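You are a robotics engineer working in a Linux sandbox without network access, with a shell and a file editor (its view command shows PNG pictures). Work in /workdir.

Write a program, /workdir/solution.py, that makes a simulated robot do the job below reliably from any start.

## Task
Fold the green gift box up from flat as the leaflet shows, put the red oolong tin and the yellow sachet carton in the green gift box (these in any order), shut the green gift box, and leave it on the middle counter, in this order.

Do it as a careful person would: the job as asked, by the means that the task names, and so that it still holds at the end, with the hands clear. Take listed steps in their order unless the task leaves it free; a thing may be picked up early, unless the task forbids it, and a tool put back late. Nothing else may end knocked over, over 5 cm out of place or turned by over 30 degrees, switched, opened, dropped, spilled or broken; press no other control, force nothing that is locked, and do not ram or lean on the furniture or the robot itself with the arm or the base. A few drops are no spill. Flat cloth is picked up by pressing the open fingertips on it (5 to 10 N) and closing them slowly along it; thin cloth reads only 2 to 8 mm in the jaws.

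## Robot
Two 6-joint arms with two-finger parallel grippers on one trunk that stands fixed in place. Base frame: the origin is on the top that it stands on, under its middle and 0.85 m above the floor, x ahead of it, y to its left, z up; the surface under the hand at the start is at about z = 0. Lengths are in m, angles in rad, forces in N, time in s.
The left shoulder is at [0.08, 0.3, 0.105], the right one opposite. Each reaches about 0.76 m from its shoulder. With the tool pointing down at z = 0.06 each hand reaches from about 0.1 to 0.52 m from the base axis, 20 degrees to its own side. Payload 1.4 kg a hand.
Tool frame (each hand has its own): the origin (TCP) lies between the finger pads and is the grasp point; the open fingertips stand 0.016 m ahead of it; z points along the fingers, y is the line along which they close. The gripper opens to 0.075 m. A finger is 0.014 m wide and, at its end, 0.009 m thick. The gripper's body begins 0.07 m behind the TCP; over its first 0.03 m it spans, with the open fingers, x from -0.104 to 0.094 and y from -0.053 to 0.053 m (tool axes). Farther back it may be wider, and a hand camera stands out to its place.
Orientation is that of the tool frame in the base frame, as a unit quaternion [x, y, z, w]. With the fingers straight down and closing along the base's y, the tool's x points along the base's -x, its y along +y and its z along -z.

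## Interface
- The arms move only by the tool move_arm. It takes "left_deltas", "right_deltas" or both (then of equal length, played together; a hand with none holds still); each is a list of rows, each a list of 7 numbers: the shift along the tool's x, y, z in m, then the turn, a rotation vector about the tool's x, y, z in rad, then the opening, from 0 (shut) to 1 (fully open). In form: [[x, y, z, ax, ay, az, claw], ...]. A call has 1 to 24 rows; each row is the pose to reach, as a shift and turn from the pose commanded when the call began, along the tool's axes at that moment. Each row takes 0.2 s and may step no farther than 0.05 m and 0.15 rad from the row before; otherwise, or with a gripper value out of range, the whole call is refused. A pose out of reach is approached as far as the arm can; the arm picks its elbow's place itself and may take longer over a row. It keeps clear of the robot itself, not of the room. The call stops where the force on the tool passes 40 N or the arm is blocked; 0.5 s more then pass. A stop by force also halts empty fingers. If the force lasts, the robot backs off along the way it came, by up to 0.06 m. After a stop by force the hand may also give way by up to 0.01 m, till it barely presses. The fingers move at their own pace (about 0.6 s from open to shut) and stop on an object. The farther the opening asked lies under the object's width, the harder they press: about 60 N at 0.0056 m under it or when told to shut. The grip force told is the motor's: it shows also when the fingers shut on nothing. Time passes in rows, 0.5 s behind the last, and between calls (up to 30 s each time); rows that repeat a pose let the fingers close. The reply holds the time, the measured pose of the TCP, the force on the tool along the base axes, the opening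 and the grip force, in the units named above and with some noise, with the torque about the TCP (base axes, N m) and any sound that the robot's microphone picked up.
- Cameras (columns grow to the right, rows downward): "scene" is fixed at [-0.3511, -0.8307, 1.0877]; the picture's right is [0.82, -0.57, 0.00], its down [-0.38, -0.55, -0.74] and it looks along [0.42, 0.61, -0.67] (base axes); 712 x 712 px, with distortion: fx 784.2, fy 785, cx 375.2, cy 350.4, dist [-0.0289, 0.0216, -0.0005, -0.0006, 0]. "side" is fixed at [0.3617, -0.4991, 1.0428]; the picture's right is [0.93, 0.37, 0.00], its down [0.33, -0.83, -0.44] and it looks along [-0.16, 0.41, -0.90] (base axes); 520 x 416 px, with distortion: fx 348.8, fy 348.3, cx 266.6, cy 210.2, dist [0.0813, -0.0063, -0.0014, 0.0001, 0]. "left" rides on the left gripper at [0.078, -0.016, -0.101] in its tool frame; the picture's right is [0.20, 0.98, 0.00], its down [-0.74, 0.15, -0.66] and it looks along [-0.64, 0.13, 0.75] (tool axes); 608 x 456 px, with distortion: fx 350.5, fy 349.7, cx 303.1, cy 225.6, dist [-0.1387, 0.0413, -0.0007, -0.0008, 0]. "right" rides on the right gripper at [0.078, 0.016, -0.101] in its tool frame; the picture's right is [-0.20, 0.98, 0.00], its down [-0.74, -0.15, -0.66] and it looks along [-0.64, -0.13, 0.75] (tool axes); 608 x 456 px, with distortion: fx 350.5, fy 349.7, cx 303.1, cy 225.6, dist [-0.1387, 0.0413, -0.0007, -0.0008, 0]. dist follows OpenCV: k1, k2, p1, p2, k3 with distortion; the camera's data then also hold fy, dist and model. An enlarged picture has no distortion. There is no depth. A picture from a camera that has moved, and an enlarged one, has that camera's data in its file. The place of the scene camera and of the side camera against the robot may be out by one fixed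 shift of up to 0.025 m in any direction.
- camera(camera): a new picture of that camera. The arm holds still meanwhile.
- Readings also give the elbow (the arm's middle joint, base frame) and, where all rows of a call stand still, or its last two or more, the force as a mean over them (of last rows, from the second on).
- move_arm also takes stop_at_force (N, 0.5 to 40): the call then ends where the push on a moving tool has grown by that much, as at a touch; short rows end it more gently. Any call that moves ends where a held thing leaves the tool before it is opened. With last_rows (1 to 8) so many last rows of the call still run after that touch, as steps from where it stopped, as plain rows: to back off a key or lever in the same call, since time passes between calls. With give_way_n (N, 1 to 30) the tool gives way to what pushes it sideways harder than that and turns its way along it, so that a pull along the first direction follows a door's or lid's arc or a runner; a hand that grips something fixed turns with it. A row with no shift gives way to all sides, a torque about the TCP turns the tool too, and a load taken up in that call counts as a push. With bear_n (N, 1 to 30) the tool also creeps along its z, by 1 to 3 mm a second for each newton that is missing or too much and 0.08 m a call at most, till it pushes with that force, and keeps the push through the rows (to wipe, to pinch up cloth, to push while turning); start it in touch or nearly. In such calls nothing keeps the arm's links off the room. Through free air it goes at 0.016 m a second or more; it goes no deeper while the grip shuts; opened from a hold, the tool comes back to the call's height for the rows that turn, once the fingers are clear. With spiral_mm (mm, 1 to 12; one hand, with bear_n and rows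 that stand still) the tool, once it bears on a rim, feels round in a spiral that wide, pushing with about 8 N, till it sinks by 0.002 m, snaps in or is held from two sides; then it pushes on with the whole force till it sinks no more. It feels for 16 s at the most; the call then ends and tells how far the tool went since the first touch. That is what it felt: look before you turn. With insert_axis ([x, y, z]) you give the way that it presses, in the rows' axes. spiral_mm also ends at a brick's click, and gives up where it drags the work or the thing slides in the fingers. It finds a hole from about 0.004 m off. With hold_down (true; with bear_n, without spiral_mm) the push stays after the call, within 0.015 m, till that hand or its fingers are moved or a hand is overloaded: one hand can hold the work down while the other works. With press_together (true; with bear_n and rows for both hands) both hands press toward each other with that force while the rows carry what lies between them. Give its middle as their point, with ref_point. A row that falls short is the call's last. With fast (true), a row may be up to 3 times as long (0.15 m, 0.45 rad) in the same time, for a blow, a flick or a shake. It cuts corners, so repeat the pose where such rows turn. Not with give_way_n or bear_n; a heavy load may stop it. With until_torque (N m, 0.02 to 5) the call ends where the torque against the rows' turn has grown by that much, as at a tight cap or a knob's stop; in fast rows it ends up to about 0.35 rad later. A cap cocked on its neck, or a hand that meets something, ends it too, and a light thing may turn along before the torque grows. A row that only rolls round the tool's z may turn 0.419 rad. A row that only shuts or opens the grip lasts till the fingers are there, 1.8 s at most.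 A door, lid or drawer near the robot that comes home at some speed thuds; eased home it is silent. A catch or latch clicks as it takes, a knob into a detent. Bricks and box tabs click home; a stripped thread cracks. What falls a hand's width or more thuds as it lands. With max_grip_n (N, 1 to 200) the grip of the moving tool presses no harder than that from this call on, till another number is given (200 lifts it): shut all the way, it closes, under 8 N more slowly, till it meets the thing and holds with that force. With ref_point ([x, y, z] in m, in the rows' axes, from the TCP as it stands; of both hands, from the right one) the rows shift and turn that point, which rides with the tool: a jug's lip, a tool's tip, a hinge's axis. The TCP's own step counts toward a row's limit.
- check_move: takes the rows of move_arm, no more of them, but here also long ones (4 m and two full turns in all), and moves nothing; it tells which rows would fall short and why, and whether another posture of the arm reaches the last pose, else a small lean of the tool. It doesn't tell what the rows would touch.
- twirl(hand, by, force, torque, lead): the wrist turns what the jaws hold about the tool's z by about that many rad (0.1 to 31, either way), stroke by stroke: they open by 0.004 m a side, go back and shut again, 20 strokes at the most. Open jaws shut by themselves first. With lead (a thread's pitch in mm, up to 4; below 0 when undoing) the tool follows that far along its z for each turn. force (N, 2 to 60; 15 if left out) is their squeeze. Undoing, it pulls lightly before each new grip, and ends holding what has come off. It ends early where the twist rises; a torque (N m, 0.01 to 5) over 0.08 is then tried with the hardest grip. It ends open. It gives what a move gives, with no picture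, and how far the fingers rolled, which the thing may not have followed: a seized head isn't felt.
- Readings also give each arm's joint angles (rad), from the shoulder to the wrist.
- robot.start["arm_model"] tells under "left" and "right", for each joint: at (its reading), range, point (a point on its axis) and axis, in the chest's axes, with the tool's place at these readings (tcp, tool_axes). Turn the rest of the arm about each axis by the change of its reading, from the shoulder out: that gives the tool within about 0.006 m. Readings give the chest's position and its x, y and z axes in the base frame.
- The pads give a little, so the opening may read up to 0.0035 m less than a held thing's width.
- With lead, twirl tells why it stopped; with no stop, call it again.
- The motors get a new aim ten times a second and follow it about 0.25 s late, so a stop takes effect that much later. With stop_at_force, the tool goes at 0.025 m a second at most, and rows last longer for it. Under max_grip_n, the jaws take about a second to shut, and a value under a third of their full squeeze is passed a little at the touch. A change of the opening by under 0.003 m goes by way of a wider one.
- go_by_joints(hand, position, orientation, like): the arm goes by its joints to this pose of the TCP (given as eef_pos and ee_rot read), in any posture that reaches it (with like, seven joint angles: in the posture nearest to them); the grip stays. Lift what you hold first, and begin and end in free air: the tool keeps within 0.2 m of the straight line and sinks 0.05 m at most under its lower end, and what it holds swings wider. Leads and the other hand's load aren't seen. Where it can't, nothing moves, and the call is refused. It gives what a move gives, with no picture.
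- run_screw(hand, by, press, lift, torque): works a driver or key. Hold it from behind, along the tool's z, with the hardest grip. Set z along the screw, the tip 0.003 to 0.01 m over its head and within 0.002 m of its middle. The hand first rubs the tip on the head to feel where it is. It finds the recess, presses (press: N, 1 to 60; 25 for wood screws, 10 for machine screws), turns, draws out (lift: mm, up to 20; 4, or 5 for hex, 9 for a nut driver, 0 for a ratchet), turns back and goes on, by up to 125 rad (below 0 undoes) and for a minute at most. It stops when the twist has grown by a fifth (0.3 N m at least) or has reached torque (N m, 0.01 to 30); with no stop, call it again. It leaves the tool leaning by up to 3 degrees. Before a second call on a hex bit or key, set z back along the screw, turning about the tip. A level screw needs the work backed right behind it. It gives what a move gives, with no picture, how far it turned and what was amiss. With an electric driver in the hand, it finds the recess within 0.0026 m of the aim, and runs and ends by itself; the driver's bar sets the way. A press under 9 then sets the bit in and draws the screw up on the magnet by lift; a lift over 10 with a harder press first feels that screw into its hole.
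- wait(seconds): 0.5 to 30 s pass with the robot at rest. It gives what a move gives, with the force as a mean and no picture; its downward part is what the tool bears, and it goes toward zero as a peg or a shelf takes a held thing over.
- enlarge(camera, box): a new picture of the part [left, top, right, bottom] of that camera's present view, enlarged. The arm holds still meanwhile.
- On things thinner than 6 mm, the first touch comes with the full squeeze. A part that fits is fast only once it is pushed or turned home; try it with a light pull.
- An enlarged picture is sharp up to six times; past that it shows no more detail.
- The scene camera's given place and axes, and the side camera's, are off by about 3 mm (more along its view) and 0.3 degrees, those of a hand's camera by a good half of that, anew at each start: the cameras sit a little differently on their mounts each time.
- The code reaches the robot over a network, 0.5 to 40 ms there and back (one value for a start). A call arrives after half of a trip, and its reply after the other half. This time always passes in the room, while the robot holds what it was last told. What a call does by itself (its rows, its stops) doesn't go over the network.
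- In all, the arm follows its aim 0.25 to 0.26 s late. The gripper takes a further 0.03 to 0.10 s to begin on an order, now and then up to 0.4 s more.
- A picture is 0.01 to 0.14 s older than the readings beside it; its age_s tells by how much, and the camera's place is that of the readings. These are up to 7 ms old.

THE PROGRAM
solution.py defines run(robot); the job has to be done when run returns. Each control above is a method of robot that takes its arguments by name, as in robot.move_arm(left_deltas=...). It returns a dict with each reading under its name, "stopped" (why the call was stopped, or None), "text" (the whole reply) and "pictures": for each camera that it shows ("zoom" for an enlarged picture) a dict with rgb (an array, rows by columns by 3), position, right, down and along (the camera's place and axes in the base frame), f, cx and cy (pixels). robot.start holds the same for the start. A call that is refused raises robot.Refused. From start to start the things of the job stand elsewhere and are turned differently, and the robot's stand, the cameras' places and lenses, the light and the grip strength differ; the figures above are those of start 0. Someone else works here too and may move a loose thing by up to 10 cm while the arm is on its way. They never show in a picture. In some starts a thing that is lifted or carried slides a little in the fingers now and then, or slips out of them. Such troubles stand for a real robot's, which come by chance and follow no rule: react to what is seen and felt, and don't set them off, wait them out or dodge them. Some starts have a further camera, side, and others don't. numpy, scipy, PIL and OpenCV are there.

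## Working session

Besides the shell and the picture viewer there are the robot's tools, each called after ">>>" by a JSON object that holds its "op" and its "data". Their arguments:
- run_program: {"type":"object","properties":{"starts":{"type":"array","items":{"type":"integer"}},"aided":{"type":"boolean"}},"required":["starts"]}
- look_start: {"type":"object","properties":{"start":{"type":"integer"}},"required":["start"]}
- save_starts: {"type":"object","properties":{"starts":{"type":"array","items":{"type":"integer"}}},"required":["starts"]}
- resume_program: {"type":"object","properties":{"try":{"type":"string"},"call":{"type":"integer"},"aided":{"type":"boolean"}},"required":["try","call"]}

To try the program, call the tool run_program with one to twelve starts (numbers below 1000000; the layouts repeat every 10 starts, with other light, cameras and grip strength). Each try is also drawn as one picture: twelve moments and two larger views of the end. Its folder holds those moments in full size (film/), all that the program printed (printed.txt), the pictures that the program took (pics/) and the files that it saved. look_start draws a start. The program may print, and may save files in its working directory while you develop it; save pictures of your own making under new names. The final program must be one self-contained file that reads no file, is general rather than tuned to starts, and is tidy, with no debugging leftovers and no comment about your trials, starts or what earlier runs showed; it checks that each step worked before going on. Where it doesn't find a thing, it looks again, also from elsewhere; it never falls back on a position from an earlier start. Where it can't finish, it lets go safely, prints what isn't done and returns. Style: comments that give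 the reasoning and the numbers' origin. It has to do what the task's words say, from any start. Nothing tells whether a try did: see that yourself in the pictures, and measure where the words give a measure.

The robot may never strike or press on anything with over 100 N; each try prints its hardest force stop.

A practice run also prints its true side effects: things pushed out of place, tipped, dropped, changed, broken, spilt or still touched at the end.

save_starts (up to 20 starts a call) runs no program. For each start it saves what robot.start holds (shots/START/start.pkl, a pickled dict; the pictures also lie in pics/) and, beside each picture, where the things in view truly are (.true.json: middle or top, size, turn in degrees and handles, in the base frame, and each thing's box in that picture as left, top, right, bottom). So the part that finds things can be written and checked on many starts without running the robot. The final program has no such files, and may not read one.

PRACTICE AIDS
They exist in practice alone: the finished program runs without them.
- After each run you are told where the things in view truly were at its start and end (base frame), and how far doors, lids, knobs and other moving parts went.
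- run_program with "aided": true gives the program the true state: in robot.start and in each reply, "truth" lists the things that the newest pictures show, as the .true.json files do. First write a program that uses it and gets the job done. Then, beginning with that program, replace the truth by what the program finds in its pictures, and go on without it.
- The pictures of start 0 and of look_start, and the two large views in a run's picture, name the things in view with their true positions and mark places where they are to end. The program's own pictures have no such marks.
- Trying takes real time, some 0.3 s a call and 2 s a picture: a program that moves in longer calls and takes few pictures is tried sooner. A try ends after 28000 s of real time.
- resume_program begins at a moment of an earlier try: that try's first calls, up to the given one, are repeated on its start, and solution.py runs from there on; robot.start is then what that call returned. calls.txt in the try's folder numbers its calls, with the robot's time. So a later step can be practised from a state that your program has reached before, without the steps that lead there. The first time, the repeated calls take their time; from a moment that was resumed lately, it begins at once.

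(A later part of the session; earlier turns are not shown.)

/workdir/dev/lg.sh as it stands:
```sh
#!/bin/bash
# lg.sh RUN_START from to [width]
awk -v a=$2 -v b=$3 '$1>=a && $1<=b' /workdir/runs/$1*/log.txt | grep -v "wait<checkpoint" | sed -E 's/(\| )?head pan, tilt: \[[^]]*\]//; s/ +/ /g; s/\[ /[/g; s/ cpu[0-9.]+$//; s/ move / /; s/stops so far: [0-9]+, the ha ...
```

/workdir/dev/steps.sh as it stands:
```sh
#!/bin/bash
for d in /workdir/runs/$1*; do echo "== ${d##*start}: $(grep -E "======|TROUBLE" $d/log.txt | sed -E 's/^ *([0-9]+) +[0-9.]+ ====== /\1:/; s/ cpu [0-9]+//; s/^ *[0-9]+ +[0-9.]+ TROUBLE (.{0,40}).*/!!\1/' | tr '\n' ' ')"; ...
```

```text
truly, at the start (base frame, m): green gift box middle [0.064, 0.15, 0.002], turned -80.0 degrees; red oolong tin middle [0.26, 0.398, 0.009], turned 19.0 degrees; green gift box inside top [0.068, 0.15, 0.003], turned -80.0 degrees; yellow sachet carton middle [0.242, -0.176, 0.009], turned 88.0 degrees; middle counter top [0.18, 0.07, 0.0], turned -90.0 degrees; green gift box left lid wing middle [0.208, 0.27, 0.002], turned to 0.0 degrees (shut 90.0, open 0.0); green gift box tuck flap middle [0.3, 0.19, 0.002], turned to -0.0 degrees (shut 90.0, open 0.0); green gift box lid middle [0.224, 0.177, 0.002], turned to -0.0 degrees (shut 90.0, open 0.0); green gift box left back ear middle [0.126, 0.264, 0.002], turned to 0.0 degrees (shut 90.0, open 0.0); gift box leaflet middle [0.451, 0.119, 0.133], turned -91.0 degrees; green gift box back wall middle [0.145, 0.163, 0.002], turned to -0.0 degrees (shut 90.0, open 0.0); green gift box right lid wing middle [0.24, 0.084, 0.002], turned to 0.0 degrees (shut 90.0, open 0.0); green gift box left outer wall middle [0.045, 0.262, 0.002], turned to -0.0 degrees (shut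 90.0, open 0.0); green gift box left wall top middle [0.039, 0.295, 0.002], turned to -0.0 degrees (shut 90.0, open 0.0); green gift box left inner wall middle [0.034, 0.328, 0.002], turned to -0.0 degrees (shut 90.0, open 0.0); green gift box right back ear middle [0.161, 0.062, 0.002], turned to 0.0 degrees (shut 90.0, open 0.0)
truly, at the end (base frame, m): green gift box middle [0.235, -0.016, 0.002], turned -107.0 degrees; red oolong tin middle [0.24, -0.018, 0.029], turned -107.0 degrees; green gift box inside top [0.239, -0.017, 0.003], turned -107.0 degrees; yellow sachet carton middle [0.244, -0.015, 0.012], turned 73.0 degrees; middle counter top [0.18, 0.07, 0.0], turned -90.0 degrees; gift box leaflet middle [0.451, 0.119, 0.133], turned -91.0 degrees; green gift box right back ear middle [0.239, -0.101, 0.03], turned to 89.5 degrees (shut 90.0, open 0.0); green gift box left wall top middle [0.258, 0.061, 0.063], turned to 85.7 degrees (shut 90.0, open 0.0); green gift box left outer wall middle [0.259, 0.064, 0.032], turned to 89.6 degrees (shut 90.0, open 0.0); green gift box left front ear middle [0.23, 0.069, 0.031], turned to 89.4 degrees (shut 90.0, open 0.0); green gift box right wall top middle [0.212, -0.093, 0.063], turned to 89.8 degrees (shut 90.0, open 0.0); green gift box left inner wall middle [0.257, 0.057, 0.033], turned to 93.6 degrees (shut 90.0, open 0.0); green gift box right outer wall middle [0.211, -0.096, 0.032], turned to 89.5 degrees (shut 90.0, open 0.0); green gift box left back ear middle [0.285, 0.052, 0.03], turned to 89.5 degrees (shut 90.0, open 0.0); green gift box right inner wall middle [0.213, -0.089, 0.033], turned to 89.5 degrees (shut 90.0, open 0.0); green gift box left lid wing middle [0.256, 0.048, 0.038], turned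 to 101.4 degrees (shut 90.0, open 0.0)
truly, parts that move: green gift box left lid wing turns from 90 (shut) to 0 (open) degrees: 0 at the start, -0.5 to 172 on the way, 101.4 at the end; green gift box tuck flap turns from 90 (shut) to 0 (open) degrees: -0 at the start, -0 to 115.5 on the way, 88.2 at the end; green gift box lid turns from 90 (shut) to 0 (open) degrees: -0 at the start, -1.5 to 91.4 on the way, 91.4 at the end; green gift box left back ear turns from 90 (shut) to 0 (open) degrees: 0 at the start, -24.6 to 140.1 on the way, 89.5 at the end; green gift box back wall turns from 90 (shut) to 0 (open) degrees: -0 at the start, -0 to 146.9 on the way, 91.3 at the end; green gift box right lid wing turns from 90 (shut) to 0 (open) degrees: 0 at the start, -0.6 to 172 on the way, 101.4 at the end; green gift box left outer wall turns from 90 (shut) to 0 (open) degrees: -0 at the start, -0.3 to 90.4 on the way, 89.6 at the end; green gift box left wall top turns from 90 (shut) to 0 (open) degrees: -0 at the start, -0 to 98.4 on the way, 85.7 at the end
27 steps; last shut_lid@551 shut_lid@570 None@593 missing 0 cpu 119 MB 225

start 199: the program ran to its end; ended at 1253 s after 715 calls; force stops 0; side effects: none; picture: runs/097_start199/film.png
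truly, at the start (base frame, m): green gift box middle [0.133, 0.069, 0.002], turned -102.0 degrees; red oolong tin middle [0.289, 0.321, 0.009], turned 114.0 degrees; green gift box inside top [0.137, 0.068, 0.003], turned -102.0 degrees; yellow sachet carton middle [0.372, -0.156, 0.009], turned 23.0 degrees; middle counter top [0.23, 0.02, 0.0], turned -90.0 degrees; gift box leaflet middle [0.504, 0.117, 0.133], turned -90.0 degrees; green gift box left lid wing middle [0.311, 0.128, 0.002], turned to 0.0 degrees (shut 90.0, open 0.0); green gift box left back ear middle [0.233, 0.153, 0.002], turned to 0.0 degrees (shut 90.0, open 0.0); green gift box left inner wall middle [0.17, 0.246, 0.002], turned to -0.0 degrees (shut 90.0, open 0.0); green gift box left wall top middle [0.163, 0.213, 0.002], turned to -0.0 degrees (shut 90.0, open 0.0); green gift box left outer wall middle [0.156, 0.18, 0.002], turned to -0.0 degrees (shut 90.0, open 0.0); green gift box right lid wing middle [0.273, -0.057, 0.002], turned to 0.0 degrees (shut 90.0, open 0.0); green gift box tuck flap middle [0.367, 0.02, 0.002], turned to -0.0 degrees (shut 90.0, open 0.0); green gift box lid middle [0.292, 0.035, 0.002], turned to -0.0 degrees (shut 90.0, open 0.0); green gift box back wall middle [0.213, 0.052, 0.002], turned to -0.0 degrees (shut 90.0, open 0.0); green gift box right back ear middle [0.191, -0.048, 0.002], turned to 0.0 degrees (shut 90.0, open 0.0)
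truly, at the end (base frame, m): green gift box middle [0.241, -0.024, 0.002], turned -109.0 degrees; red oolong tin middle [0.251, -0.024, 0.029], turned 70.0 degrees; green gift box inside top [0.245, -0.025, 0.003], turned -109.0 degrees; yellow sachet carton middle [0.25, -0.019, 0.012], turned 70.0 degrees; middle counter top [0.23, 0.02, 0.0], turned -90.0 degrees; green gift box right lid wing middle [0.26, -0.101, 0.116], turned to 101.6 degrees (shut 90.0, open 0.0); green gift box right back ear middle [0.242, -0.109, 0.031], turned to 89.4 degrees (shut 90.0, open 0.0); green gift box right wall top middle [0.215, -0.099, 0.062], turned to 91.6 degrees (shut 90.0, open 0.0); green gift box left wall top middle [0.268, 0.052, 0.063], turned to 87.2 degrees (shut 90.0, open 0.0); green gift box left front ear middle [0.24, 0.062, 0.03], turned to 89.4 degrees (shut 90.0, open 0.0); green gift box left outer wall middle [0.269, 0.055, 0.032], turned to 89.5 degrees (shut 90.0, open 0.0); green gift box right outer wall middle [0.214, -0.102, 0.032], turned to 89.5 degrees (shut 90.0, open 0.0); gift box leaflet middle [0.504, 0.117, 0.133], turned -90.0 degrees; green gift box right inner wall middle [0.216, -0.096, 0.033], turned to 87.7 degrees (shut 90.0, open 0.0); green gift box left inner wall middle [0.266, 0.049, 0.033], turned to 92.2 degrees (shut 90.0, open 0.0); green gift box lid middle [0.302, -0.045, 0.111], turned to -13.6 degrees (shut 90.0, open 0.0)
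truly, parts that move: green gift box left lid wing turns from 90 (shut) to 0 (open) degrees: 0 at the start, -0.6 to 172 on the way, 98.7 at the end; green gift box left back ear turns from 90 (shut) to 0 (open) degrees: 0 at the start, -29.3 to 142.9 on the way, 89.4 at the end; green gift box left inner wall turns from 90 (shut) to 0 (open) degrees: -0 at the start, -7 to 111.1 on the way, 92.2 at the end; green gift box left wall top turns from 90 (shut) to 0 (open) degrees: -0 at the start, -0 to 98.2 on the way, 87.2 at the end; green gift box left outer wall turns from 90 (shut) to 0 (open) degrees: -0 at the start, -0.2 to 90.3 on the way, 89.5 at the end; green gift box right lid wing turns from 90 (shut) to 0 (open) degrees: 0 at the start, -1.5 to 172 on the way, 101.6 at the end; green gift box tuck flap turns from 90 (shut) to 0 (open) degrees: -0 at the start, -0 to 90.4 on the way, 46.4 at the end; green gift box lid turns from 90 (shut) to 0 (open) degrees: -0 at the start, -13.9 to 11.1 on the way, -13.6 at the end
Starting afresh after pack: the box is not as it was
Starting afresh after pack: stopped in row 9 (left hand): the held thing left the tool; the commanded pose is now the measured one
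Starting afresh after fold_wing: the box is not as it was
Starting afresh after shut_lid: a pose is beyond the reach of the right arm
Starting afresh after shut_lid: a pose is beyond the reach of the right arm
Starting afresh after shut_lid: a pose is beyond the reach of the right arm
Starting afresh after shut_lid: a pose is beyond the reach of the right arm
halt too many troubles
40 steps; last ! shut_lid@714 ! missing 1 cpu 139 MB 224
```

```bash
cd /workdir; grep -h "BEYOND\|STICKS" runs/097_start*/log.txt | head -80
```

```text
 569 1031.2 BEYOND [array([610., 924.])]
 569 1031.2 STICKS off 14 said False missed True {'lid': -0.0, 'tuck': 43.1} [251. -22. -18.   0.]
 582 1045.5 BEYOND [array([ 705., 1897.])]
 582 1045.5 STICKS off 10 said False missed True {'lid': -1.5, 'tuck': 44.7} [251. -22. -18.   0.]
 595 1059.7 BEYOND [array([  11., 3052.])]
 595 1059.7 STICKS off 6 said False missed False {'lid': 2.8, 'tuck': 115.4} [251. -22. -18.   0.]
 604 1078.4 BEYOND [array([   0., 4016.]), array([0., 0.])]
 535  984.4 BEYOND [array([795., 464.])]
 535  984.4 STICKS off 10 said False missed True {'lid': -1.5, 'tuck': 44.9} [246. -17. -19.   1.]
 548  999.1 BEYOND [array([  32., 1546.])]
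 548  999.1 STICKS off 6 said False missed False {'lid': 4.0, 'tuck': 115.5} [246. -17. -19.   3.]
 561 1012.8 BEYOND [array([  24., 2283.])]
 561 1012.8 STICKS off 0 said False missed False {'lid': 4.2, 'tuck': 115.5} [246. -17. -19.   2.]
 570 1030.4 BEYOND [array([   0., 3893.]), array([0., 4.])]
 555  986.9 BEYOND [array([   5., 3463.])]
 555  986.9 STICKS off -6 said False missed False {'lid': 5.4, 'tuck': 115.5} [248. -23. -18.   2.]
 565 1005.9 BEYOND [array([   0., 3708.]), array([  0., 123.])]
 553  995.2 BEYOND [array([1330.,   11.])]
 553  995.2 STICKS off 14 said False missed True {'lid': -0.6, 'tuck': 44.3} [240. -25. -19.   0.]
 565 1007.5 BEYOND [array([  21., 1284.])]
 565 1007.5 STICKS off 10 said False missed False {'lid': 3.3, 'tuck': 112.5} [240. -25. -19.   0.]
 577 1019.7 BEYOND [array([  22., 2805.])]
 577 1019.7 STICKS off 0 said False missed False {'lid': 4.1, 'tuck': 115.5} [240. -25. -19.   2.]
 586 1037.8 BEYOND [array([   0., 3612.]), array([0., 0.])]
 529  956.2 BEYOND [array([  12., 1964.])]
 529  956.2 STICKS off 6 said False missed False {'lid': 2.9, 'tuck': 115.5} [254. -21. -18.   1.]
 542  970.1 BEYOND [array([  10., 2056.])]
 542  970.1 STICKS off 0 said False missed False {'lid': 4.0, 'tuck': 115.5} [254. -21. -18.   2.]
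 550  987.3 BEYOND [array([   0., 3323.]), array([0., 0.])]
 556 1006.9 BEYOND [array([   0., 5554.])]
 556 1006.9 STICKS off -9 said False missed False {'lid': 8.0, 'tuck': 115.5} [246. -20. -19.   0.]
 565 1025.5 BEYOND [array([   0., 3828.]), array([ 0., 16.])]
 542  992.2 BEYOND [array([1035.,  312.])]
 542  992.2 STICKS off 10 said False missed True {'lid': -1.6, 'tuck': 43.5} [242. -21. -18.   1.]
 555 1006.8 BEYOND [array([  16., 1841.])]
 555 1006.8 STICKS off 6 said False missed False {'lid': 4.1, 'tuck': 115.5} [243. -21. -18.   2.]
 563 1023.4 BEYOND [array([   0., 3502.]), array([0., 0.])]
 550  979.5 BEYOND [array([ 822., 1882.])]
 550  979.5 STICKS off 18 said False missed True {'lid': -12.4, 'tuck': 45.5} [232. -10. -17.   0.]
 576 1021.8 BEYOND [array([ 214., 6669.])]
 576 1021.8 STICKS off 14 said False missed True {'lid': -13.0, 'tuck': 46.1} [243. -24. -20.   0.]
 589 1036.2 BEYOND [array([  28., 6713.])]
 589 1036.2 STICKS off 10 said False missed False {'lid': -6.6, 'tuck': 115.5} [243. -24. -20.   0.]
 597 1053.4 BEYOND [array([   0., 3613.]), array([0., 0.])]
 565 1026.2 BEYOND [array([   3., 5075.])]
 565 1026.2 STICKS off -4 said False missed False {'lid': 6.2, 'tuck': 115.5} [229. -14. -17.   1.]
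 578 1039.7 BEYOND [array([   5., 4277.])]
 578 1039.7 STICKS off 0 said False missed False {'lid': 4.5, 'tuck': 115.5} [229. -14. -17.   2.]
 588 1059.0 BEYOND [array([   0., 4183.]), array([  0., 132.])]
 632 1108.6 BEYOND [array([734., 511.])]
 632 1108.6 STICKS off 14 said False missed True {'lid': -13.9, 'tuck': 46.4} [226.  -6. -17.   0.]
```

```bash
cd /workdir; grep -n "def shut_lid" -A175 src/f_job.py
```

```text
601:    def shut_lid(self):
602-        """The jaws straddle the ridge between lid and tuck. Pressing down, the front finger folds the tuck under;
603-        then the hand swings the lid down with the tuck held in, and at last one finger presses it home."""
604-        to = flat(self.before_leaflet(125, 245), -28, -20)    # turned so that the right wrist has its travel
605-        if np.any(np.greater(gap(self.box(), to), (15, 6))) and self.world.angles['lid'] < 20:
606-            self.hold_front('left', to, 2)
607-        self.release()
608-        if self.world.angles['lid'] < 20:
609-            self.park('left')
610-            self.look()
611-        else:    # on a lid that is half down already, the push on the tuck would slide the box
612-            self.park('right')
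613-            self.press_wall(1, at([0, HALF_WIDTH + 2, HEIGHT + CARD], aimed(270, 38, 180)), 12, [4])
614-            self.holder = 'left', (0, HALF_WIDTH)
615-        now = self.world.angles
616-
617-        def astride(lid, tuck, reach, lean, clear, ahead, down):
618-            poses = fold({'back': 90, 'lid': lid, 'tuck': tuck})
619-            point, R = apply(poses['tuck'], [LID_END + reach, 0, 0]), turn(Y, lean - lid) @ aimed(270, 24, 90, -1)
620-            across = R[:, 1] * np.sign(R[0, 1])
621-            opening = np.clip(apply(inv(poses['lid']), point)[2] / -(across @ poses['lid'][:3, 2]) + clear, 0, OPEN)
622-            return way(at(point + across * opening / 2, R), opening, [-ahead, 0, -down])
623-
624-        # On the way down the rear finger keeps 14 mm behind the lid, or it would land on the ridge and tip the box.
625-        lid = min(now['lid'] + now['back'] - 90, 47)
626-        folding = [(lid, tuck, 42, 8 + (tuck - 45) / 19 + .38 * lid, 14, 0, 2) for tuck in (85, 105, 124) if tuck > now['tuck'] + 5]
627-        # The tuck's end clears the front wall, at a lid angle of 57, only if it is folded past 107. By then a push
628-        # would slide the box, so the jaws pinch the ridge instead, till the wings stop the tuck at about 118.
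629-        swinging = [(5, 124, 44, 14, 0, 1, 3), (18, 124, 44, 18, -1, 2.5, 4), (33, 124, 44, 22, -2, 1.5, 4),
630-                    (46, 124, 44, 26, -3, .5, 3), (57, 122, 42, 30, -3, 0, 3)]
631-        entering = [(66, 113, 32, 32, -3, 0, 3), (75, 106, 24, 38, 0, 0, 3)]
632-        T, opening, _ = astride(now['lid'] + now['back'] - 90, now['tuck'], 38, 8 + .38 * lid, 14, 0, 0)
633-        self.approach('right', up(6) @ T, 15 * Z, opening)
634-        self.follow('right', up(6) @ T, *[astride(*key) for key in folding], step=6)
635-        # Once the lid's crease is broken it gives way before the tuck's, so this is the moment to try again.
636-        if now['lid'] < 20 and self.tries['shut_lid',] < 6 and self.tuck_sticks_up():
637-            self.follow('right', way(opening=66, force=NIL), way(), way(), up(21) @ T)
638-            return self.inspect('right', {'tuck': (20, 50, 80), 'lid': (-15, 0, 30)})
639-        self.follow('right', *[astride(*key) for key in swinging if key[0] > lid + 3], step=6)
640-        self.follow('right', *[astride(*key) for key in entering], step=6)
641-        self.release()
642-        self.follow('right', self.on_lid(75, 2), step=4, rest=1)
643-        self.press_home()
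644-
645-    def tuck_sticks_up(self):
646-        """A tuck that the front finger has slipped off stands up between the jaws, before the hand's camera."""
647-        self.world.expect(angles={'back': 90, 'lid': 4, 'tuck': 45})
648-        green, _ = self.world.green_beyond([self.view('right')], {'tuck': 112})
649-        return green > 2500
650-
651-    @staticmethod
652-    def on_lid(lid, force):
653-        """The front finger of the open jaws on the lid, 25 mm behind the tuck."""
654-        R = turn(Y, -28) @ aimed(270, 20, 90, -1)
655-        point = apply(fold({'back': 90, 'lid': lid})['lid'], [187, 0, 0])
656-        return way(at(point, R, [0, 35 * np.sign(R[0, 1]), 16]), 70, -force * Z)
657-
658-    def press_home(self):
659-        """A lid whose tuck has stayed outside springs half open again, and shows green where the counter should
660-        be. The hand keeps clear of such a lid till it has seen that there is none."""
661-        self.follow('right', self.on_lid(82, 3), self.on_lid(90, 3), self.on_lid(90, 9), step=4, rest=1)
662-        self.wait(3)
663-        T, _, _ = self.on_lid(90, 0)
664-        self.follow('right', way(T, force=NIL), up(100) @ T, step=8)
665-        shut, sprung, used, areas = {'lid': 90, 'tuck': 89}, {'lid': 54, 'tuck': 52}, [], 0
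666-        self.world.expect(angles=sprung)
667-        points = apply(fold(self.world.angles, self.box())['tuck'], grid((230, 260), range(-60, 61, 20), [0]))
668-        for _ in range(4):
669-            areas += self.world.green_beyond([self.view('right')] + [self.view(source, points, 90) for source in self.fixed], shut)
670-            if areas.sum() > 1500:
671-                break
672-            used.append(self.face('right', points.mean(0), points, used=used))
673-        if areas[0] < areas[1] / 2:
674-            self.inspect('right', {'lid': (74, 90, 95), 'tuck': (87, 89, 91)})
675-        else:
676-            self.inspect('right', {'lid': (40, 54, 75), 'tuck': (-5, 52, 70)})
677-
678-    def press_lid(self):
679-        """Once more, for a lid whose tuck is in but not all the way."""
680-        self.approach('right', self.on_lid(72, 0)[0], 10 * Z, 70)
681-        self.press_home()
682-
683-    # The order of the work.
684-
685-    def is_shut(self):
686-        return self.world.angles['back'] + self.world.angles['lid'] > 172
687-
688-    def next_step(self):
689-        """The first thing that the box, as last seen, still needs: a method and its arguments, or None."""
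690-        angles, locked = self.world.angles, self.world.locked
691-        if not locked:
692-            for name in ITEMS:
693-                if self.in_the_way(name):
694-                    return self.set_aside, name
695-            if angles['back'] < 26:
696-                return (self.raise_lid if angles['tuck'] > 36 else self.lift_tuck if self.tuck_is_free() else self.pull_back),
697-            if angles['front'] < 66 and angles['back'] < 60:
698-                far = np.any(np.greater(gap(self.box(), self.front_place()), (25, 12)))
699-                return (self.slide_by_tuck if far else self.lift_front),
700-            untouched = max(angles[name] for name in CREASES if 'ear' in name or 'top' in name) < 12
701-            if angles['back'] < (84 if untouched and self.tries['fold_back',] < 4 else 68):
702-                return self.fold_back,
703-        for side in self.unheard:
704-            pressed = self.tries['seat_tab', side]
705-            if pressed < 3:
706-                return (self.seat_tab if pressed < self.tries['roll_side', side] else self.roll_side), side
707-        for side, k in LETTER.items():
708-            if 'outer' + k in locked:
709-                continue
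710-            if angles['outer' + k] + angles['top' + k] + angles['inner' + k] < 11:
711-                return self.break_top, side
712-            for wall in ('back', 'front'):
713-                if angles[f'{wall} ear{k}'] < 68 and angles['outer' + k] < 30:
714-                    return self.fold_ear, side, wall
715-            if angles['outer' + k] < 30:
716-                return self.raise_side, side
717-            rolled = self.tries['roll_side', side]
718-            if angles['back'] < 84 and not locked and self.tries['set_back_upright', side] < 2 + rolled:
719-                return self.set_back_upright, side
720-            sprung = angles['outer' + k] < 70 and angles['top' + k] + angles['inner' + k] > 70
721-            return (self.press_ridge if sprung and self.tries['press_ridge', side] < rolled else self.roll_side), side
722-        for name in ('carton', 'tin'):
723-            if name not in self.packed:
724-                return self.pack, name
725-        if not self.is_shut():
726-            for side, k in LETTER.items():
727-                # Only wings that lean inward stop the tuck from being folded so far that it loses its spring.
728-                if angles['wing' + k] < (95 if self.tries['fold_wing', side] < 3 else 76) and angles['lid'] < 20:
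729-                    return self.fold_wing, side
730-            if angles['lid'] > 70 and angles['tuck'] > 80:
731-                return (self.press_lid,) if self.tries['press_lid',] < 2 else None
732-            if angles['tuck'] < 25 or angles['lid'] > 62:
733-                raise Trouble('the tuck cannot be got at')
734-            return self.shut_lid,
735-        return None
736-
737-    def let_go(self):
738-        """Ends every grip and push gently and takes the hands away, whatever else has gone wrong."""
739-        self.holder = None
740-        self.wait(1)    # jaws that have lost their item go on shutting
741-        for hand, arm in self.arms.items():
742-            if arm.load and not self.in_jaws(hand, arm.load):
743-                arm.load = None
744-            with contextlib.suppress(Trouble):
745-                if arm.load:
746-                    self.put_down(hand)
747-                arm.meant, arm.force = self.tool(hand), NIL    # a move that was cut short is not taken up again
748-                self.move(hand, way(), max_grip_n=200)
749-                self.withdraw(hand, min(self.width(hand) + 25, OPEN) if self.width(hand) > .7 else 0, 35)
750-        self.park_if_possible()
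751-
752-    def park_if_possible(self):
753-        for hand in HANDS:
754-            with contextlib.suppress(Trouble):
755-                self.park(hand)
756-
757-    def recover(self):
758-        """After a mishap nothing is taken for granted: the box is measured again from both sides."""
759-        self.let_go()
760-        used = {hand: [] for hand in HANDS}
761-        for _ in range(4):
762-            middle, points = apply(self.box(), 45 * Z), rim(self.world.angles, self.world.box)
763-            for hand in HANDS:
764-                with contextlib.suppress(Trouble):
765-                    used[hand].append(self.face(hand, middle, points, used=used[hand]))
766-            self.look(HANDS)
767-            if self.world.agreement > POOR_FIT:
768-                return self.park_if_possible()
769-        raise Trouble('the box is no longer to be recognised')
770-
771-    def missing(self):
772-        checks = {'the box is not folded up': len(self.world.locked) == 10, 'a tab was not heard to lock': not self.unheard,
773-                  **{f'the {name} is not in the box': name in self.packed for name in ITEMS},
774-                  'the lid is not shut': self.is_shut()}
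775-        return [lack for lack, fine in checks.items() if not fine]
776-
```

```bash
cd /workdir; dev/steps.sh 097_start199 | tail -40; dev/lg.sh 097_start199 620 680 220
```

```text
== 199: 33:set_aside tin 50:set_aside carton 71:pull_back 82:lift_tuck 104:lift_tuck 116:raise_lid 143:lift_front 164:lift_front 178:fold_back 204:break_top 1 241:fold_ear 1 back 264:fold_ear 1 front 275:raise_side 1 291:set_back_upright 1 301:roll_side 1 323:break_top -1 361:fold_ear -1 back 383:fold_ear -1 front 395:raise_side -1 414:roll_side -1 438:pack carton !!the box is not as it was pack:2119>appro 473:pack carton 500:pack tin !!stopped in row 9 (left hand): the held t 527:pack tin 555:fold_wing 1 579:fold_wing -1 604:fold_wing -1 619:shut_lid 637:fold_wing 1 !!the box is not as it was fold_wing:2132> 655:shut_lid !!a pose is beyond the reach of the right  682:shut_lid !!a pose is beyond the reach of the right  698:shut_lid !!a pose is beyond the reach of the right  714:shut_lid !!a pose is beyond the reach of the right  
 620 1088.6 hold_front<shut_lid l11 F[-4 1 11] w2.4 g60 {box241,-17,-17 F91 tuck44}
 621 1088.6 U[sc] fit 0.79 box [243. -16.8 -17.8] err [2. 0.2 -0.8] F 89 B 91 tuck 42 feL 89 beL 89 wL 102 oL 90 tL 83(87) iL 96(92) feR 89 beR 89 wR 102 oR 90 tR 83(92!) iR 96(88!)
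 622 1090.9 withdraw<release<shut_lid l8 F[0 -2 -4] w28.5 g0 {wL99}
 623 1096.9 travel<park<shut_lid l24 F[-4 -1 -3] w28.5 g0 
 624 1097.9 travel<park<shut_lid l2 F[-4 -1 -3] w28.5 g0 
 625 1097.9 U[sc] fit 0.85 box [242.8 -16.8 -17.9] err [1.8 -0.8 0.1] F 91 B 91 tuck 42(45) feL 89 beL 89 wL 102(99) oL 91 tL 83(87) iL 96(92) feR 89 beR 89 wR 102 oR 90 tR 83(92!) iR 96(88!)
 626 1102.2 travel<approach<shut_lid r14 F[-3 -2 -1] w40.0 g0 
 628 1102.2 U[scri] fit 0.95 box [242.9 -16.8 -17.9] err [1.9 -0.8 0.1] F 91 B 91 tuck 45 feL 89 beL 89 wL 100 oL 92 tL 83(87) iL 96(92) feR 89 beR 89 wR 102 oR 90 tR 83(92!) iR 96(88!)
 629 1103.4 approach<shut_lid r1 F[1 1 0] w40.0 g0 
 630 1104.5 shut_lid r3 F[5 3 5] w40.0 g0 
 631 1108.6 shut_lid r15 F[3 2 2] w52.2 g0 {box226,-6,-17 B91 lid-14 tuck46}
 632 1108.6 BEYOND [array([734., 511.])]
 632 1108.6 LEAFLET (412, np.float64(-104.0), np.float64(312.0)) [(407.5, 117.0)]
 632 1108.6 STICKS off 14 said False missed True {'lid': -13.9, 'tuck': 46.4} [226. -6. -17. 0.]
 633 1111.8 shut_lid r13 F[-5 -3 -5] w66.2 g0 
 634 1113.1 face<inspect<shut_lid r3 F[2 0 3] w66.2 g0 
 636 1113.1 U[scri] fit 0.71 box [250.2 -14.3 -16.9] err [24.2 -8.3 0.1] F 91 B 109(91!) lid -28(-14!) tuck 43(46) feL 89 beL 89 wL 95(99) oL 91 tL 83(87) iL 96(92) feR 89 beR 89 wR 102 oR 90 tR 83(92!) iR 96(88!)
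 637 1114.9 ====== fold_wing 1 cpu 123
 638 1118.9 travel<approach<pinch<hold_front<fold_wing r14 F[2 3 2] w28.3 g0 
 640 1118.9 U[scri] fit 0.88 box [227.7 -6.9 -17.3] err [1.7 -0.9 -0.3] F 91 B 93 lid -19(-14) tuck 43(46) feL 89 beL 89 wL 95(99) oL 91 tL 83(87) iL 96(92) feR 89 beR 89 wR 102 oR 89 tR 83(92!) iR 96(88!)
 640 1118.9 TROUBLE the box is not as it was fold_wing:2132>hold_front:1540>pinch:1518>approach:1432
 641 1121.6 wait wait<let_go<recover<recover 
 642 1122.3 let_go<recover<recover l1 F[-2 -1 -2] w28.5 g0 
 643 1124.3 withdraw<let_go<recover<recover l7 F[-5 -1 -3] w53.3 g0 
 644 1125.0 let_go<recover<recover r1 F[0 0 2] w28.3 g0 {wR104}
 645 1127.0 withdraw<let_go<recover<recover r7 F[-1 1 -4] w53.5 g0 {box231,-11,-12}
 646 1127.9 travel<park<park_if_possible<let_go<recover<recov l2 F[6 1 0] w53.3 g0 
 647 1132.5 travel<park<park_if_possible<let_go<recover<recov r17 F[-6 0 -3] w53.5 g0 
 648 1137.2 face<recover<recover l20 F[4 -1 3] w53.3 g0 
 649 1140.7 face<recover<recover r13 F[1 1 2] w53.5 g0 
 652 1140.7 U[scleri] fit 0.84 box [232.7 -12.2 -12.9] err [1.7 -1.2 -0.9] F 90 B 91 lid -15 tuck 43(46) feL 89 beL 89 wL 100 oL 91 tL 83(87) iL 96(92) feR 89 beR 89 wR 103 oR 91 tR 83(92!) iR 96(88!)
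 653 1146.0 travel<park<park_if_possible<recover<recover l20 F[-5 -1 -3] w53.3 g0 
 654 1149.2 travel<park<park_if_possible<recover<recover r13 F[-6 0 -3] w53.5 g0 
 655 1150.2 ====== shut_lid cpu 127
 656 1155.7 travel<approach<pinch<hold_front<shut_lid l22 F[2 -4 0] w28.4 g0 
 658 1155.7 U[scle] fit 0.87 box [233.2 -11.5 -13. ] err [2.2 -0.5 -1. ] F 90 B 91 lid -16 tuck 48 feL 89 beL 89 wL 99 oL 91 tL 83(87) iL 96(92) feR 89 beR 89 wR 103 oR 91 tR 83(92!) iR 96(88!)
 659 1157.0 approach<pinch<hold_front<shut_lid l1 F[-3 0 -1] w28.4 g0 
 660 1158.3 pinch<hold_front<shut_lid l4 F[1 2 2] w28.4 g0 
 661 1159.8 shut_on_card<pinch<hold_front<shut_lid l5 F[0 1 1] w2.5 g60 
 662 1161.5 hold_front<shut_lid l6 F[-3 4 0] w2.4 g60 {box241,-23,-19}
 663 1161.5 U[sc] fit 0.85 box [243.1 -23.9 -19.7] err [2.1 -0.9 -0.7] F 90 B 90 lid -14 tuck 46 feL 89 beL 89 wL 99 oL 91 tL 83(87) iL 96(92) feR 89 beR 89 wR 103 oR 90 tR 83(92!) iR 96(88!)
 664 1164.0 withdraw<release<shut_lid l8 F[0 -1 -3] w28.6 g0 
 665 1170.0 travel<park<shut_lid l24 F[-5 -1 -2] w28.6 g0 {wR102}
 666 1171.1 travel<park<shut_lid l3 F[-5 -1 -3] w28.6 g0 
 667 1171.1 U[sc] fit 0.86 box [242.9 -24.2 -19.7] err [1.9 -0.2 -0.7] F 90 B 90 lid -14 tuck 46 feL 89 beL 89 wL 99 oL 91 tL 83(87) iL 96(92) feR 89 beR 89 wR 103 oR 90 tR 83(92!) iR 96(88!)
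 667 1171.1 TROUBLE a pose is beyond the reach of the right arm shut_lid:2192>approach:1428>travel:1252>take_route:1275>move:1075>move_together:1093>command:1066
 668 1172.9 wait wait<let_go<recover<recover 
 669 1173.6 let_go<recover<recover l1 F[0 -1 -3] w28.6 g0 
 670 1175.6 withdraw<let_go<recover<recover l7 F[-4 -1 -2] w53.4 g0 
 671 1176.3 let_go<recover<recover r1 F[-5 1 -2] w42.6 g0 
 672 1178.3 withdraw<let_go<recover<recover r7 F[-5 0 -3] w67.1 g0 
 673 1179.2 travel<park<park_if_possible<let_go<recover<recov l2 F[5 3 1] w53.4 g0 
 674 1180.0 travel<park<park_if_possible<let_go<recover<recov r1 F[6 -1 1] w67.1 g0 
 675 1184.6 face<recover<recover l19 F[3 -2 2] w53.4 g0 
 676 1188.5 face<recover<recover r12 F[1 2 3] w67.1 g0 
 679 1188.5 U[scleri] fit 0.87 box [242.7 -24.2 -19.7] err [1.7 -0.2 -0.7] F 90 B 90 lid -15 tuck 46 feL 89 beL 89 wL 101 oL 90 tL 83(87) iL 96(92) feR 89 beR 89 wR 102 oR 90 tR 83(92!) iR 96(88!)
 680 1193.8 travel<park<park_if_possible<recover<recover l20 F[-1 0 -2] w53.4 g0 
```

```bash
cd /workdir; grep -n "def green_beyond" -A32 src/c_vision.py; grep -n "def follow" -A50 src/d_motion.py; grep -n "def approach" -A45 src/d_motion.py src/e_bench.py
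```

```text
396:    def green_beyond(self, views, angles):
397-        """Of the silhouette that the box would lose with these other angles: the mm2 that are green, and plain."""
398-        areas = np.zeros(2)
399-        for view in views:
400-            self.prepare(view)
401-            this, other = (next(view.draw(outlines(fold({**self.angles, **change}, self.box)))) for change in ({}, angles))
402-            weight = view.weight * this * (1 - cv2.dilate(other, np.ones((3, 3)))) * (CELL * view.scale(self.state[:3])) ** 2
403-            areas += np.maximum(weight, 0).sum(), np.maximum(-weight, 0).sum()
404-        return areas
405-
406-    def find_blank(self, views):
407-        """Searches the counter in front of the robot for the flat blank."""
408-        for view in views:
409-            self.prepare(view)
410-        local = outlines(fold({}))[0]
411-        options = grid(range(0, 321, 40), range(-200, 281, 40), range(-180, 180, 20))
412-        shapes = carry(flats(options)[:, None, None], local)
413-        merit = sum(view.overlap(shapes, view.weight) for view in views)
414-        steps = [[12, 12, 6], [4, 4, 2]]
415-        self.place(views, steps, max(options[np.argsort(-merit)[:4]], key=lambda start: self.place(views, steps, start)))
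416-        self.forget([50, 50, .05, .03, .03, 20], np.full(16, .2))
417-        self.fit(views, self.state.copy(), (20, 12, 7, 4, 3, 2, 2))
418-
419-    def calibrate(self, view):
420-        """Takes in a hand camera's picture of the blank while that lies still."""
421-        state, covariance = self.state.copy(), self.covariance
422-        self.prepare(view)
423-        wobble = self.aim(view)
424-        self.prepare(view, wobble)
425-        fit = self.fit([view], state, (12, 8, 5, 3, 2, 2), [wobble])
426-        if fit.agreement < GOOD_FIT or fit.found < 50:
427-            self.state, self.covariance = state, covariance
428-            return False
src/e_bench.py:148:    def approach(self, hand, T, standoff, opening):
src/e_bench.py-149-        """Stands off a pose of the box's frame, and makes sure that the box and its panels there are where they were."""
src/e_bench.py-150-        B, before = self.box(), rim(self.world.angles)
src/e_bench.py-151-        self.travel(hand, B @ pose(standoff) @ T, opening)
src/e_bench.py-152-        self.look([hand])
src/e_bench.py-153-        shifts = length(rim(self.world.angles) - before)[length(before - apply(T, TIP)) < 45]
src/e_bench.py-154-        if np.any(np.greater(gap(B, self.box()), (15, 7))) or shifts.max(initial=0) > 9 or self.world.agreement < POOR_FIT:
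src/e_bench.py-155-            raise Trouble('the box is not as it was')
src/e_bench.py-156-        self.follow(hand, pose(standoff) @ T)
src/e_bench.py-157-
src/e_bench.py-158-    def get_bearings(self):
src/e_bench.py-159-        """Finds the blank, and calibrates each arm with its camera's pictures of it from varied postures."""
src/e_bench.py-160-        world = self.world
src/e_bench.py-161-        world.find_blank([self.wide[source] for source in self.fixed])
src/e_bench.py-162-        views = [world.beyond_blank(view) for view in self.wide.values()]
src/e_bench.py-163-        for hand in HANDS:    # straight back from where the leaflet and the wall are
src/e_bench.py-164-            T = self.tool(hand)
src/e_bench.py-165-            self.move(hand, pose([min(0, 250 - T[0, 3]), 0, 0]) @ T, step=35)
src/e_bench.py-166-        if world.agreement < GOOD_FIT:
src/e_bench.py-167-            world.find_blank([self.view(source) for source in self.fixed])
src/e_bench.py-168-        if world.agreement < POOR_FIT:
src/e_bench.py-169-            raise Trouble('the flat green box is not to be seen')
src/e_bench.py-170-        # Until the leaflet has been seen in full, it is taken to stand all along the blank's far end.
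src/e_bench.py-171-        world.leaflet = rim({}, world.box)[:, 0].max(), -600, 600
src/e_bench.py-172-        for hand in HANDS:
src/e_bench.py-173-            used, good = [], 0
src/e_bench.py-174-            for i, (u, v) in enumerate([(200, 0), (150, 100), (0, -150), (150, -100), (0, 150), (-60, 0)] * 2):
src/e_bench.py-175-                points = apply(world.box, RIM_POINT[::3])
src/e_bench.py-176-                # Until an arm is calibrated it may be 25 mm off, and the blank's place as much again.
src/e_bench.py-177-                q = self.face(hand, apply(world.box, [u, v, 0]), points,
src/e_bench.py-178-                              lambda rays: min(rays.any(1).sum(), 60), used, room=max(50 - 10 * good - 2 * i, 28))
src/e_bench.py-179-                if any(norm(q - old) < .2 for old in used):
src/e_bench.py-180-                    continue
src/e_bench.py-181-                used.append(q)
src/e_bench.py-182-                view = self.view(hand)
src/e_bench.py-183-                if world.calibrate(view):
src/e_bench.py-184-                    views.append(world.beyond_blank(view))
src/e_bench.py-185-                    good += 1
src/e_bench.py-186-                elif len(used) % 2 == 0:
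src/e_bench.py-187-                    self.look(ranges={})
src/e_bench.py-188-                if good == 6:
src/e_bench.py-189-                    break
src/e_bench.py-190-            if good < 3:
src/e_bench.py-191-                raise Trouble(f'the {hand} arm could not be calibrated')
src/e_bench.py-192-            self.park(hand)
src/e_bench.py-193-        self.look()
```

```bash
cd /workdir; grep -n "def command" -B2 -A32 src/d_motion.py; grep -n "def travel" -A50 src/d_motion.py; grep -n "def before_leaflet" -A12 src/*.py; grep -n "^class Arm" -A80 src/b_arm.py; cat dev/dryrun.py | head -40
```

```text
130-    # Moves along given ways.
131-
132:    def command(self, hand, T, force):
133-        """The pose to ask for: ahead of each joint by its slack, and by what it gives under the force."""
134-        arm, calibration = self.arms[hand], self.world.calibration(hand)
135-        q, margin = self.posture(hand, T)
136-        if margin < -.06:
137-            raise Trouble(f'a pose is beyond the reach of the {hand} arm')
138-        push = torques(hand, q, force)[1]
139-        q = q - offsets(hand, calibration, q)
140-        moves = abs(q - arm.joints) > .0015
141-        arm.trend = np.where(moves, np.sign(q - arm.joints), arm.trend / 2)
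142-        arm.joints = np.where(moves, q, arm.joints)
143-        return forward(hand, np.clip(q + arm.trend * SLACK + (GIVE + flex(calibration)) * push, LOW + .02, HIGH - .02))
144-
145-    def move(self, hand, *ways, **options):
146-        self.move_together({hand: ways}, **options)
147-
148-    def move_together(self, ways, step=8, twist=4.6, rest=0, **options):
149-        """Passes through waypoints, in rows of at most step mm and twist degrees, and rests for some rows."""
150-        rows = {hand: [] for hand in ways}
151-        for points in zip(*ways.values()):
152-            legs, count = {}, 1
153-            for hand, point in zip(ways, points):
154-                arm = self.arms[hand]
155-                start = arm.meant, arm.opening, arm.force
156-                legs[hand] = start, [old if new is None else new for old, new in zip(start, as_way(point))]
157-                arm.meant, arm.opening, arm.force = legs[hand][1]
158-                distance, angle = gap(start[0], arm.meant)
159-                # The arm is ten times softer sideways, so a change of force there is a long step.
160-                pressing = norm((arm.force - start[2]) * [1, 1, .2]) / 2
161-                count = max(count, int(np.ceil(max(distance / step, angle / twist, pressing) - 1e-6)))
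162-            for share in np.arange(1, count + 1) / count:
163-                for hand, ((T0, w0, F0), (T1, w1, F1)) in legs.items():
164-                    rows[hand].append((self.command(hand, mix(T0, T1, share), F0 + share * (F1 - F0)), w0 + share * (w1 - w0)))
318:    def travel(self, hand, T, opening=None):
319-        """Takes a hand through free air to a pose."""
320-        arm = self.arms[hand]
321-        for self.wary in (0, 12, 24):
322-            try:
323-                self.take_route(hand, T, arm.opening if opening is None else opening)
324-                break
325-            except Trouble as trouble:
326-                if 'would meet' not in str(trouble) or self.wary == 24:
327-                    raise
328-        if arm.adrift:    # an absolute command puts the record right again
329-            self.call('go_by_joints', hand=hand, position=(arm.sent[:3, 3] / 1e3).tolist(),
330-                      orientation=Rotation.from_matrix(arm.sent[:3, :3]).as_quat().tolist(),
331-                      like=self.reply[hand + '_joint angles'])
332-            arm.adrift = False
333-
334-    def take_route(self, hand, T, opening):
335-        """The soft wrist trails in fast rows, so where there is little room they shrink from 35 mm to 10."""
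336-        arm = self.arms[hand]
337-        arm.meant, arm.force = self.tool(hand), NIL
338-        stand, q = footing(hand, self.world.calibration(hand)), self.posture(hand, arm.meant)[0]
339-        kept = [arm.meant] * int(1 + max(arm.opening - opening, 0) // 25)    # rows for the jaws to narrow
340-        for postures, rooms in self.route(hand, q, self.posture(hand, T)[0], self.width(hand) if arm.load else opening):
341-            poses = [stand @ forward(hand, q) for q in postures]
342-            for this, following, room in zip(poses, poses[1:], rooms):
343-                if np.max(np.divide(gap(kept[-1], following), (34, 6.5))) > np.clip(room / 30, .3, 1):
344-                    kept.append(this)
345-            kept.append(poses[-1])
346-        self.move(hand, *[way(P, opening) for P in kept[1:-1] + [T]], step=35, twist=6.6)
347-
348-
src/e_bench.py:43:    def before_leaflet(self, distance, most):
src/e_bench.py-44-        """An x that keeps this distance from the leaflet's foot."""
src/e_bench.py-45-        return min(most, self.world.leaflet[0] - distance) if self.world.leaflet else most
src/e_bench.py-46-
src/e_bench.py-47-    def follow(self, hand, *ways, box=None, **options):
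src/e_bench.py-48-        """Like move, with poses and forces in the box's frame."""
src/e_bench.py-49-        B = self.box() if box is None else box
src/e_bench.py-50-        self.move(hand, *[(None if T is None else B @ T, opening, None if force is None else B[:3, :3] @ force)
src/e_bench.py-51-                          for T, opening, force in map(as_way, ways)], **options)
src/e_bench.py-52-
src/e_bench.py-53-    def parking(self, hand):
src/e_bench.py-54-        """Out of the way; stretched out, an arm also hides less from the fixed cameras."""
src/e_bench.py-55-        options = [at([x, 340 * SIGN[hand], 95], aimed(0, 0, 180)) for x in (370, 300, 230)]
import sys
exec(open('/workdir/dev/off.py').read())
class Fake:
    class Refused(Exception): pass
    def __init__(s,start):
        s.start=start; s.r={k:v for k,v in start.items() if k!='pictures'}; s.T={h:rd(start,h) for h in HANDS}; s.t=0; s.n=0; s.job=None
    def rep(s):
        s.n+=1
        for h in HANDS:
            s.r[h+'_eef_pos']=s.T[h][:3,3]/1e3; s.r[h+'_ee_rot']=Rotation.from_matrix(s.T[h][:3,:3]).as_quat()
        s.r['stopped']=None; s.r['text']='heard: click' if any(f.function=='press_wall' for f in __import__('inspect').stack(0)) else ''; return dict(s.r)
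    def move_arm(s,**k):
        for h in HANDS:
            rows=k.get(h+'_deltas')
            if rows:
                rows=np.array(rows); assert len(rows)<=24
                prev=np.eye(4)
                for r in rows:
                    T=pose(r[:3]*1e3,spin(np.degrees(r[3:6]))); d,a=gap(prev,T); assert d<=50 and a<=8.59,(d,a); prev=T
                s.T[h]=s.T[h]@prev; n=len(rows)
                w=rows[-1,6]*75
                if w<1: w=s.job.shutw(h)
                s.r[h+'_gripper_width']=w/1e3
        s.t+=.2*n+.5
        return s.rep()
    def wait(s,seconds): s.t+=seconds; return s.rep()
    def go_by_joints(s,**k): return s.rep()
World.green_beyond=lambda s,v,a: np.array([0,2000.])
class Dry(Job):
    def shutw(s,h):
        import inspect as I
        fs=[f for f in I.stack(0)]; names=[f.function for f in fs]
        if 'pick' in names and 'travel' not in names: return ITEMS[[f for f in fs if f.function=='pick'][0].frame.f_locals['name']][1]
        if s.arms[h].load: return ITEMS[s.arms[h].load][1]
        if (s.holder and s.holder[0]==h and isinstance(s.holder[1],str)) or 'raise_side' in names: return 2
        return 0
    def view(s,*a,**k): s.pics+=1; return None
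    def look(s,hands=(),ranges=(),earlier=()):
        s.pics+=len(hands)+2; s.world.covariance[:22,:22]=np.eye(22); s.world.agreement=1; s.world.expect(angles=s.world.locked); return []
    def locate(s,name,hand=None): return s.world.items[name]
```

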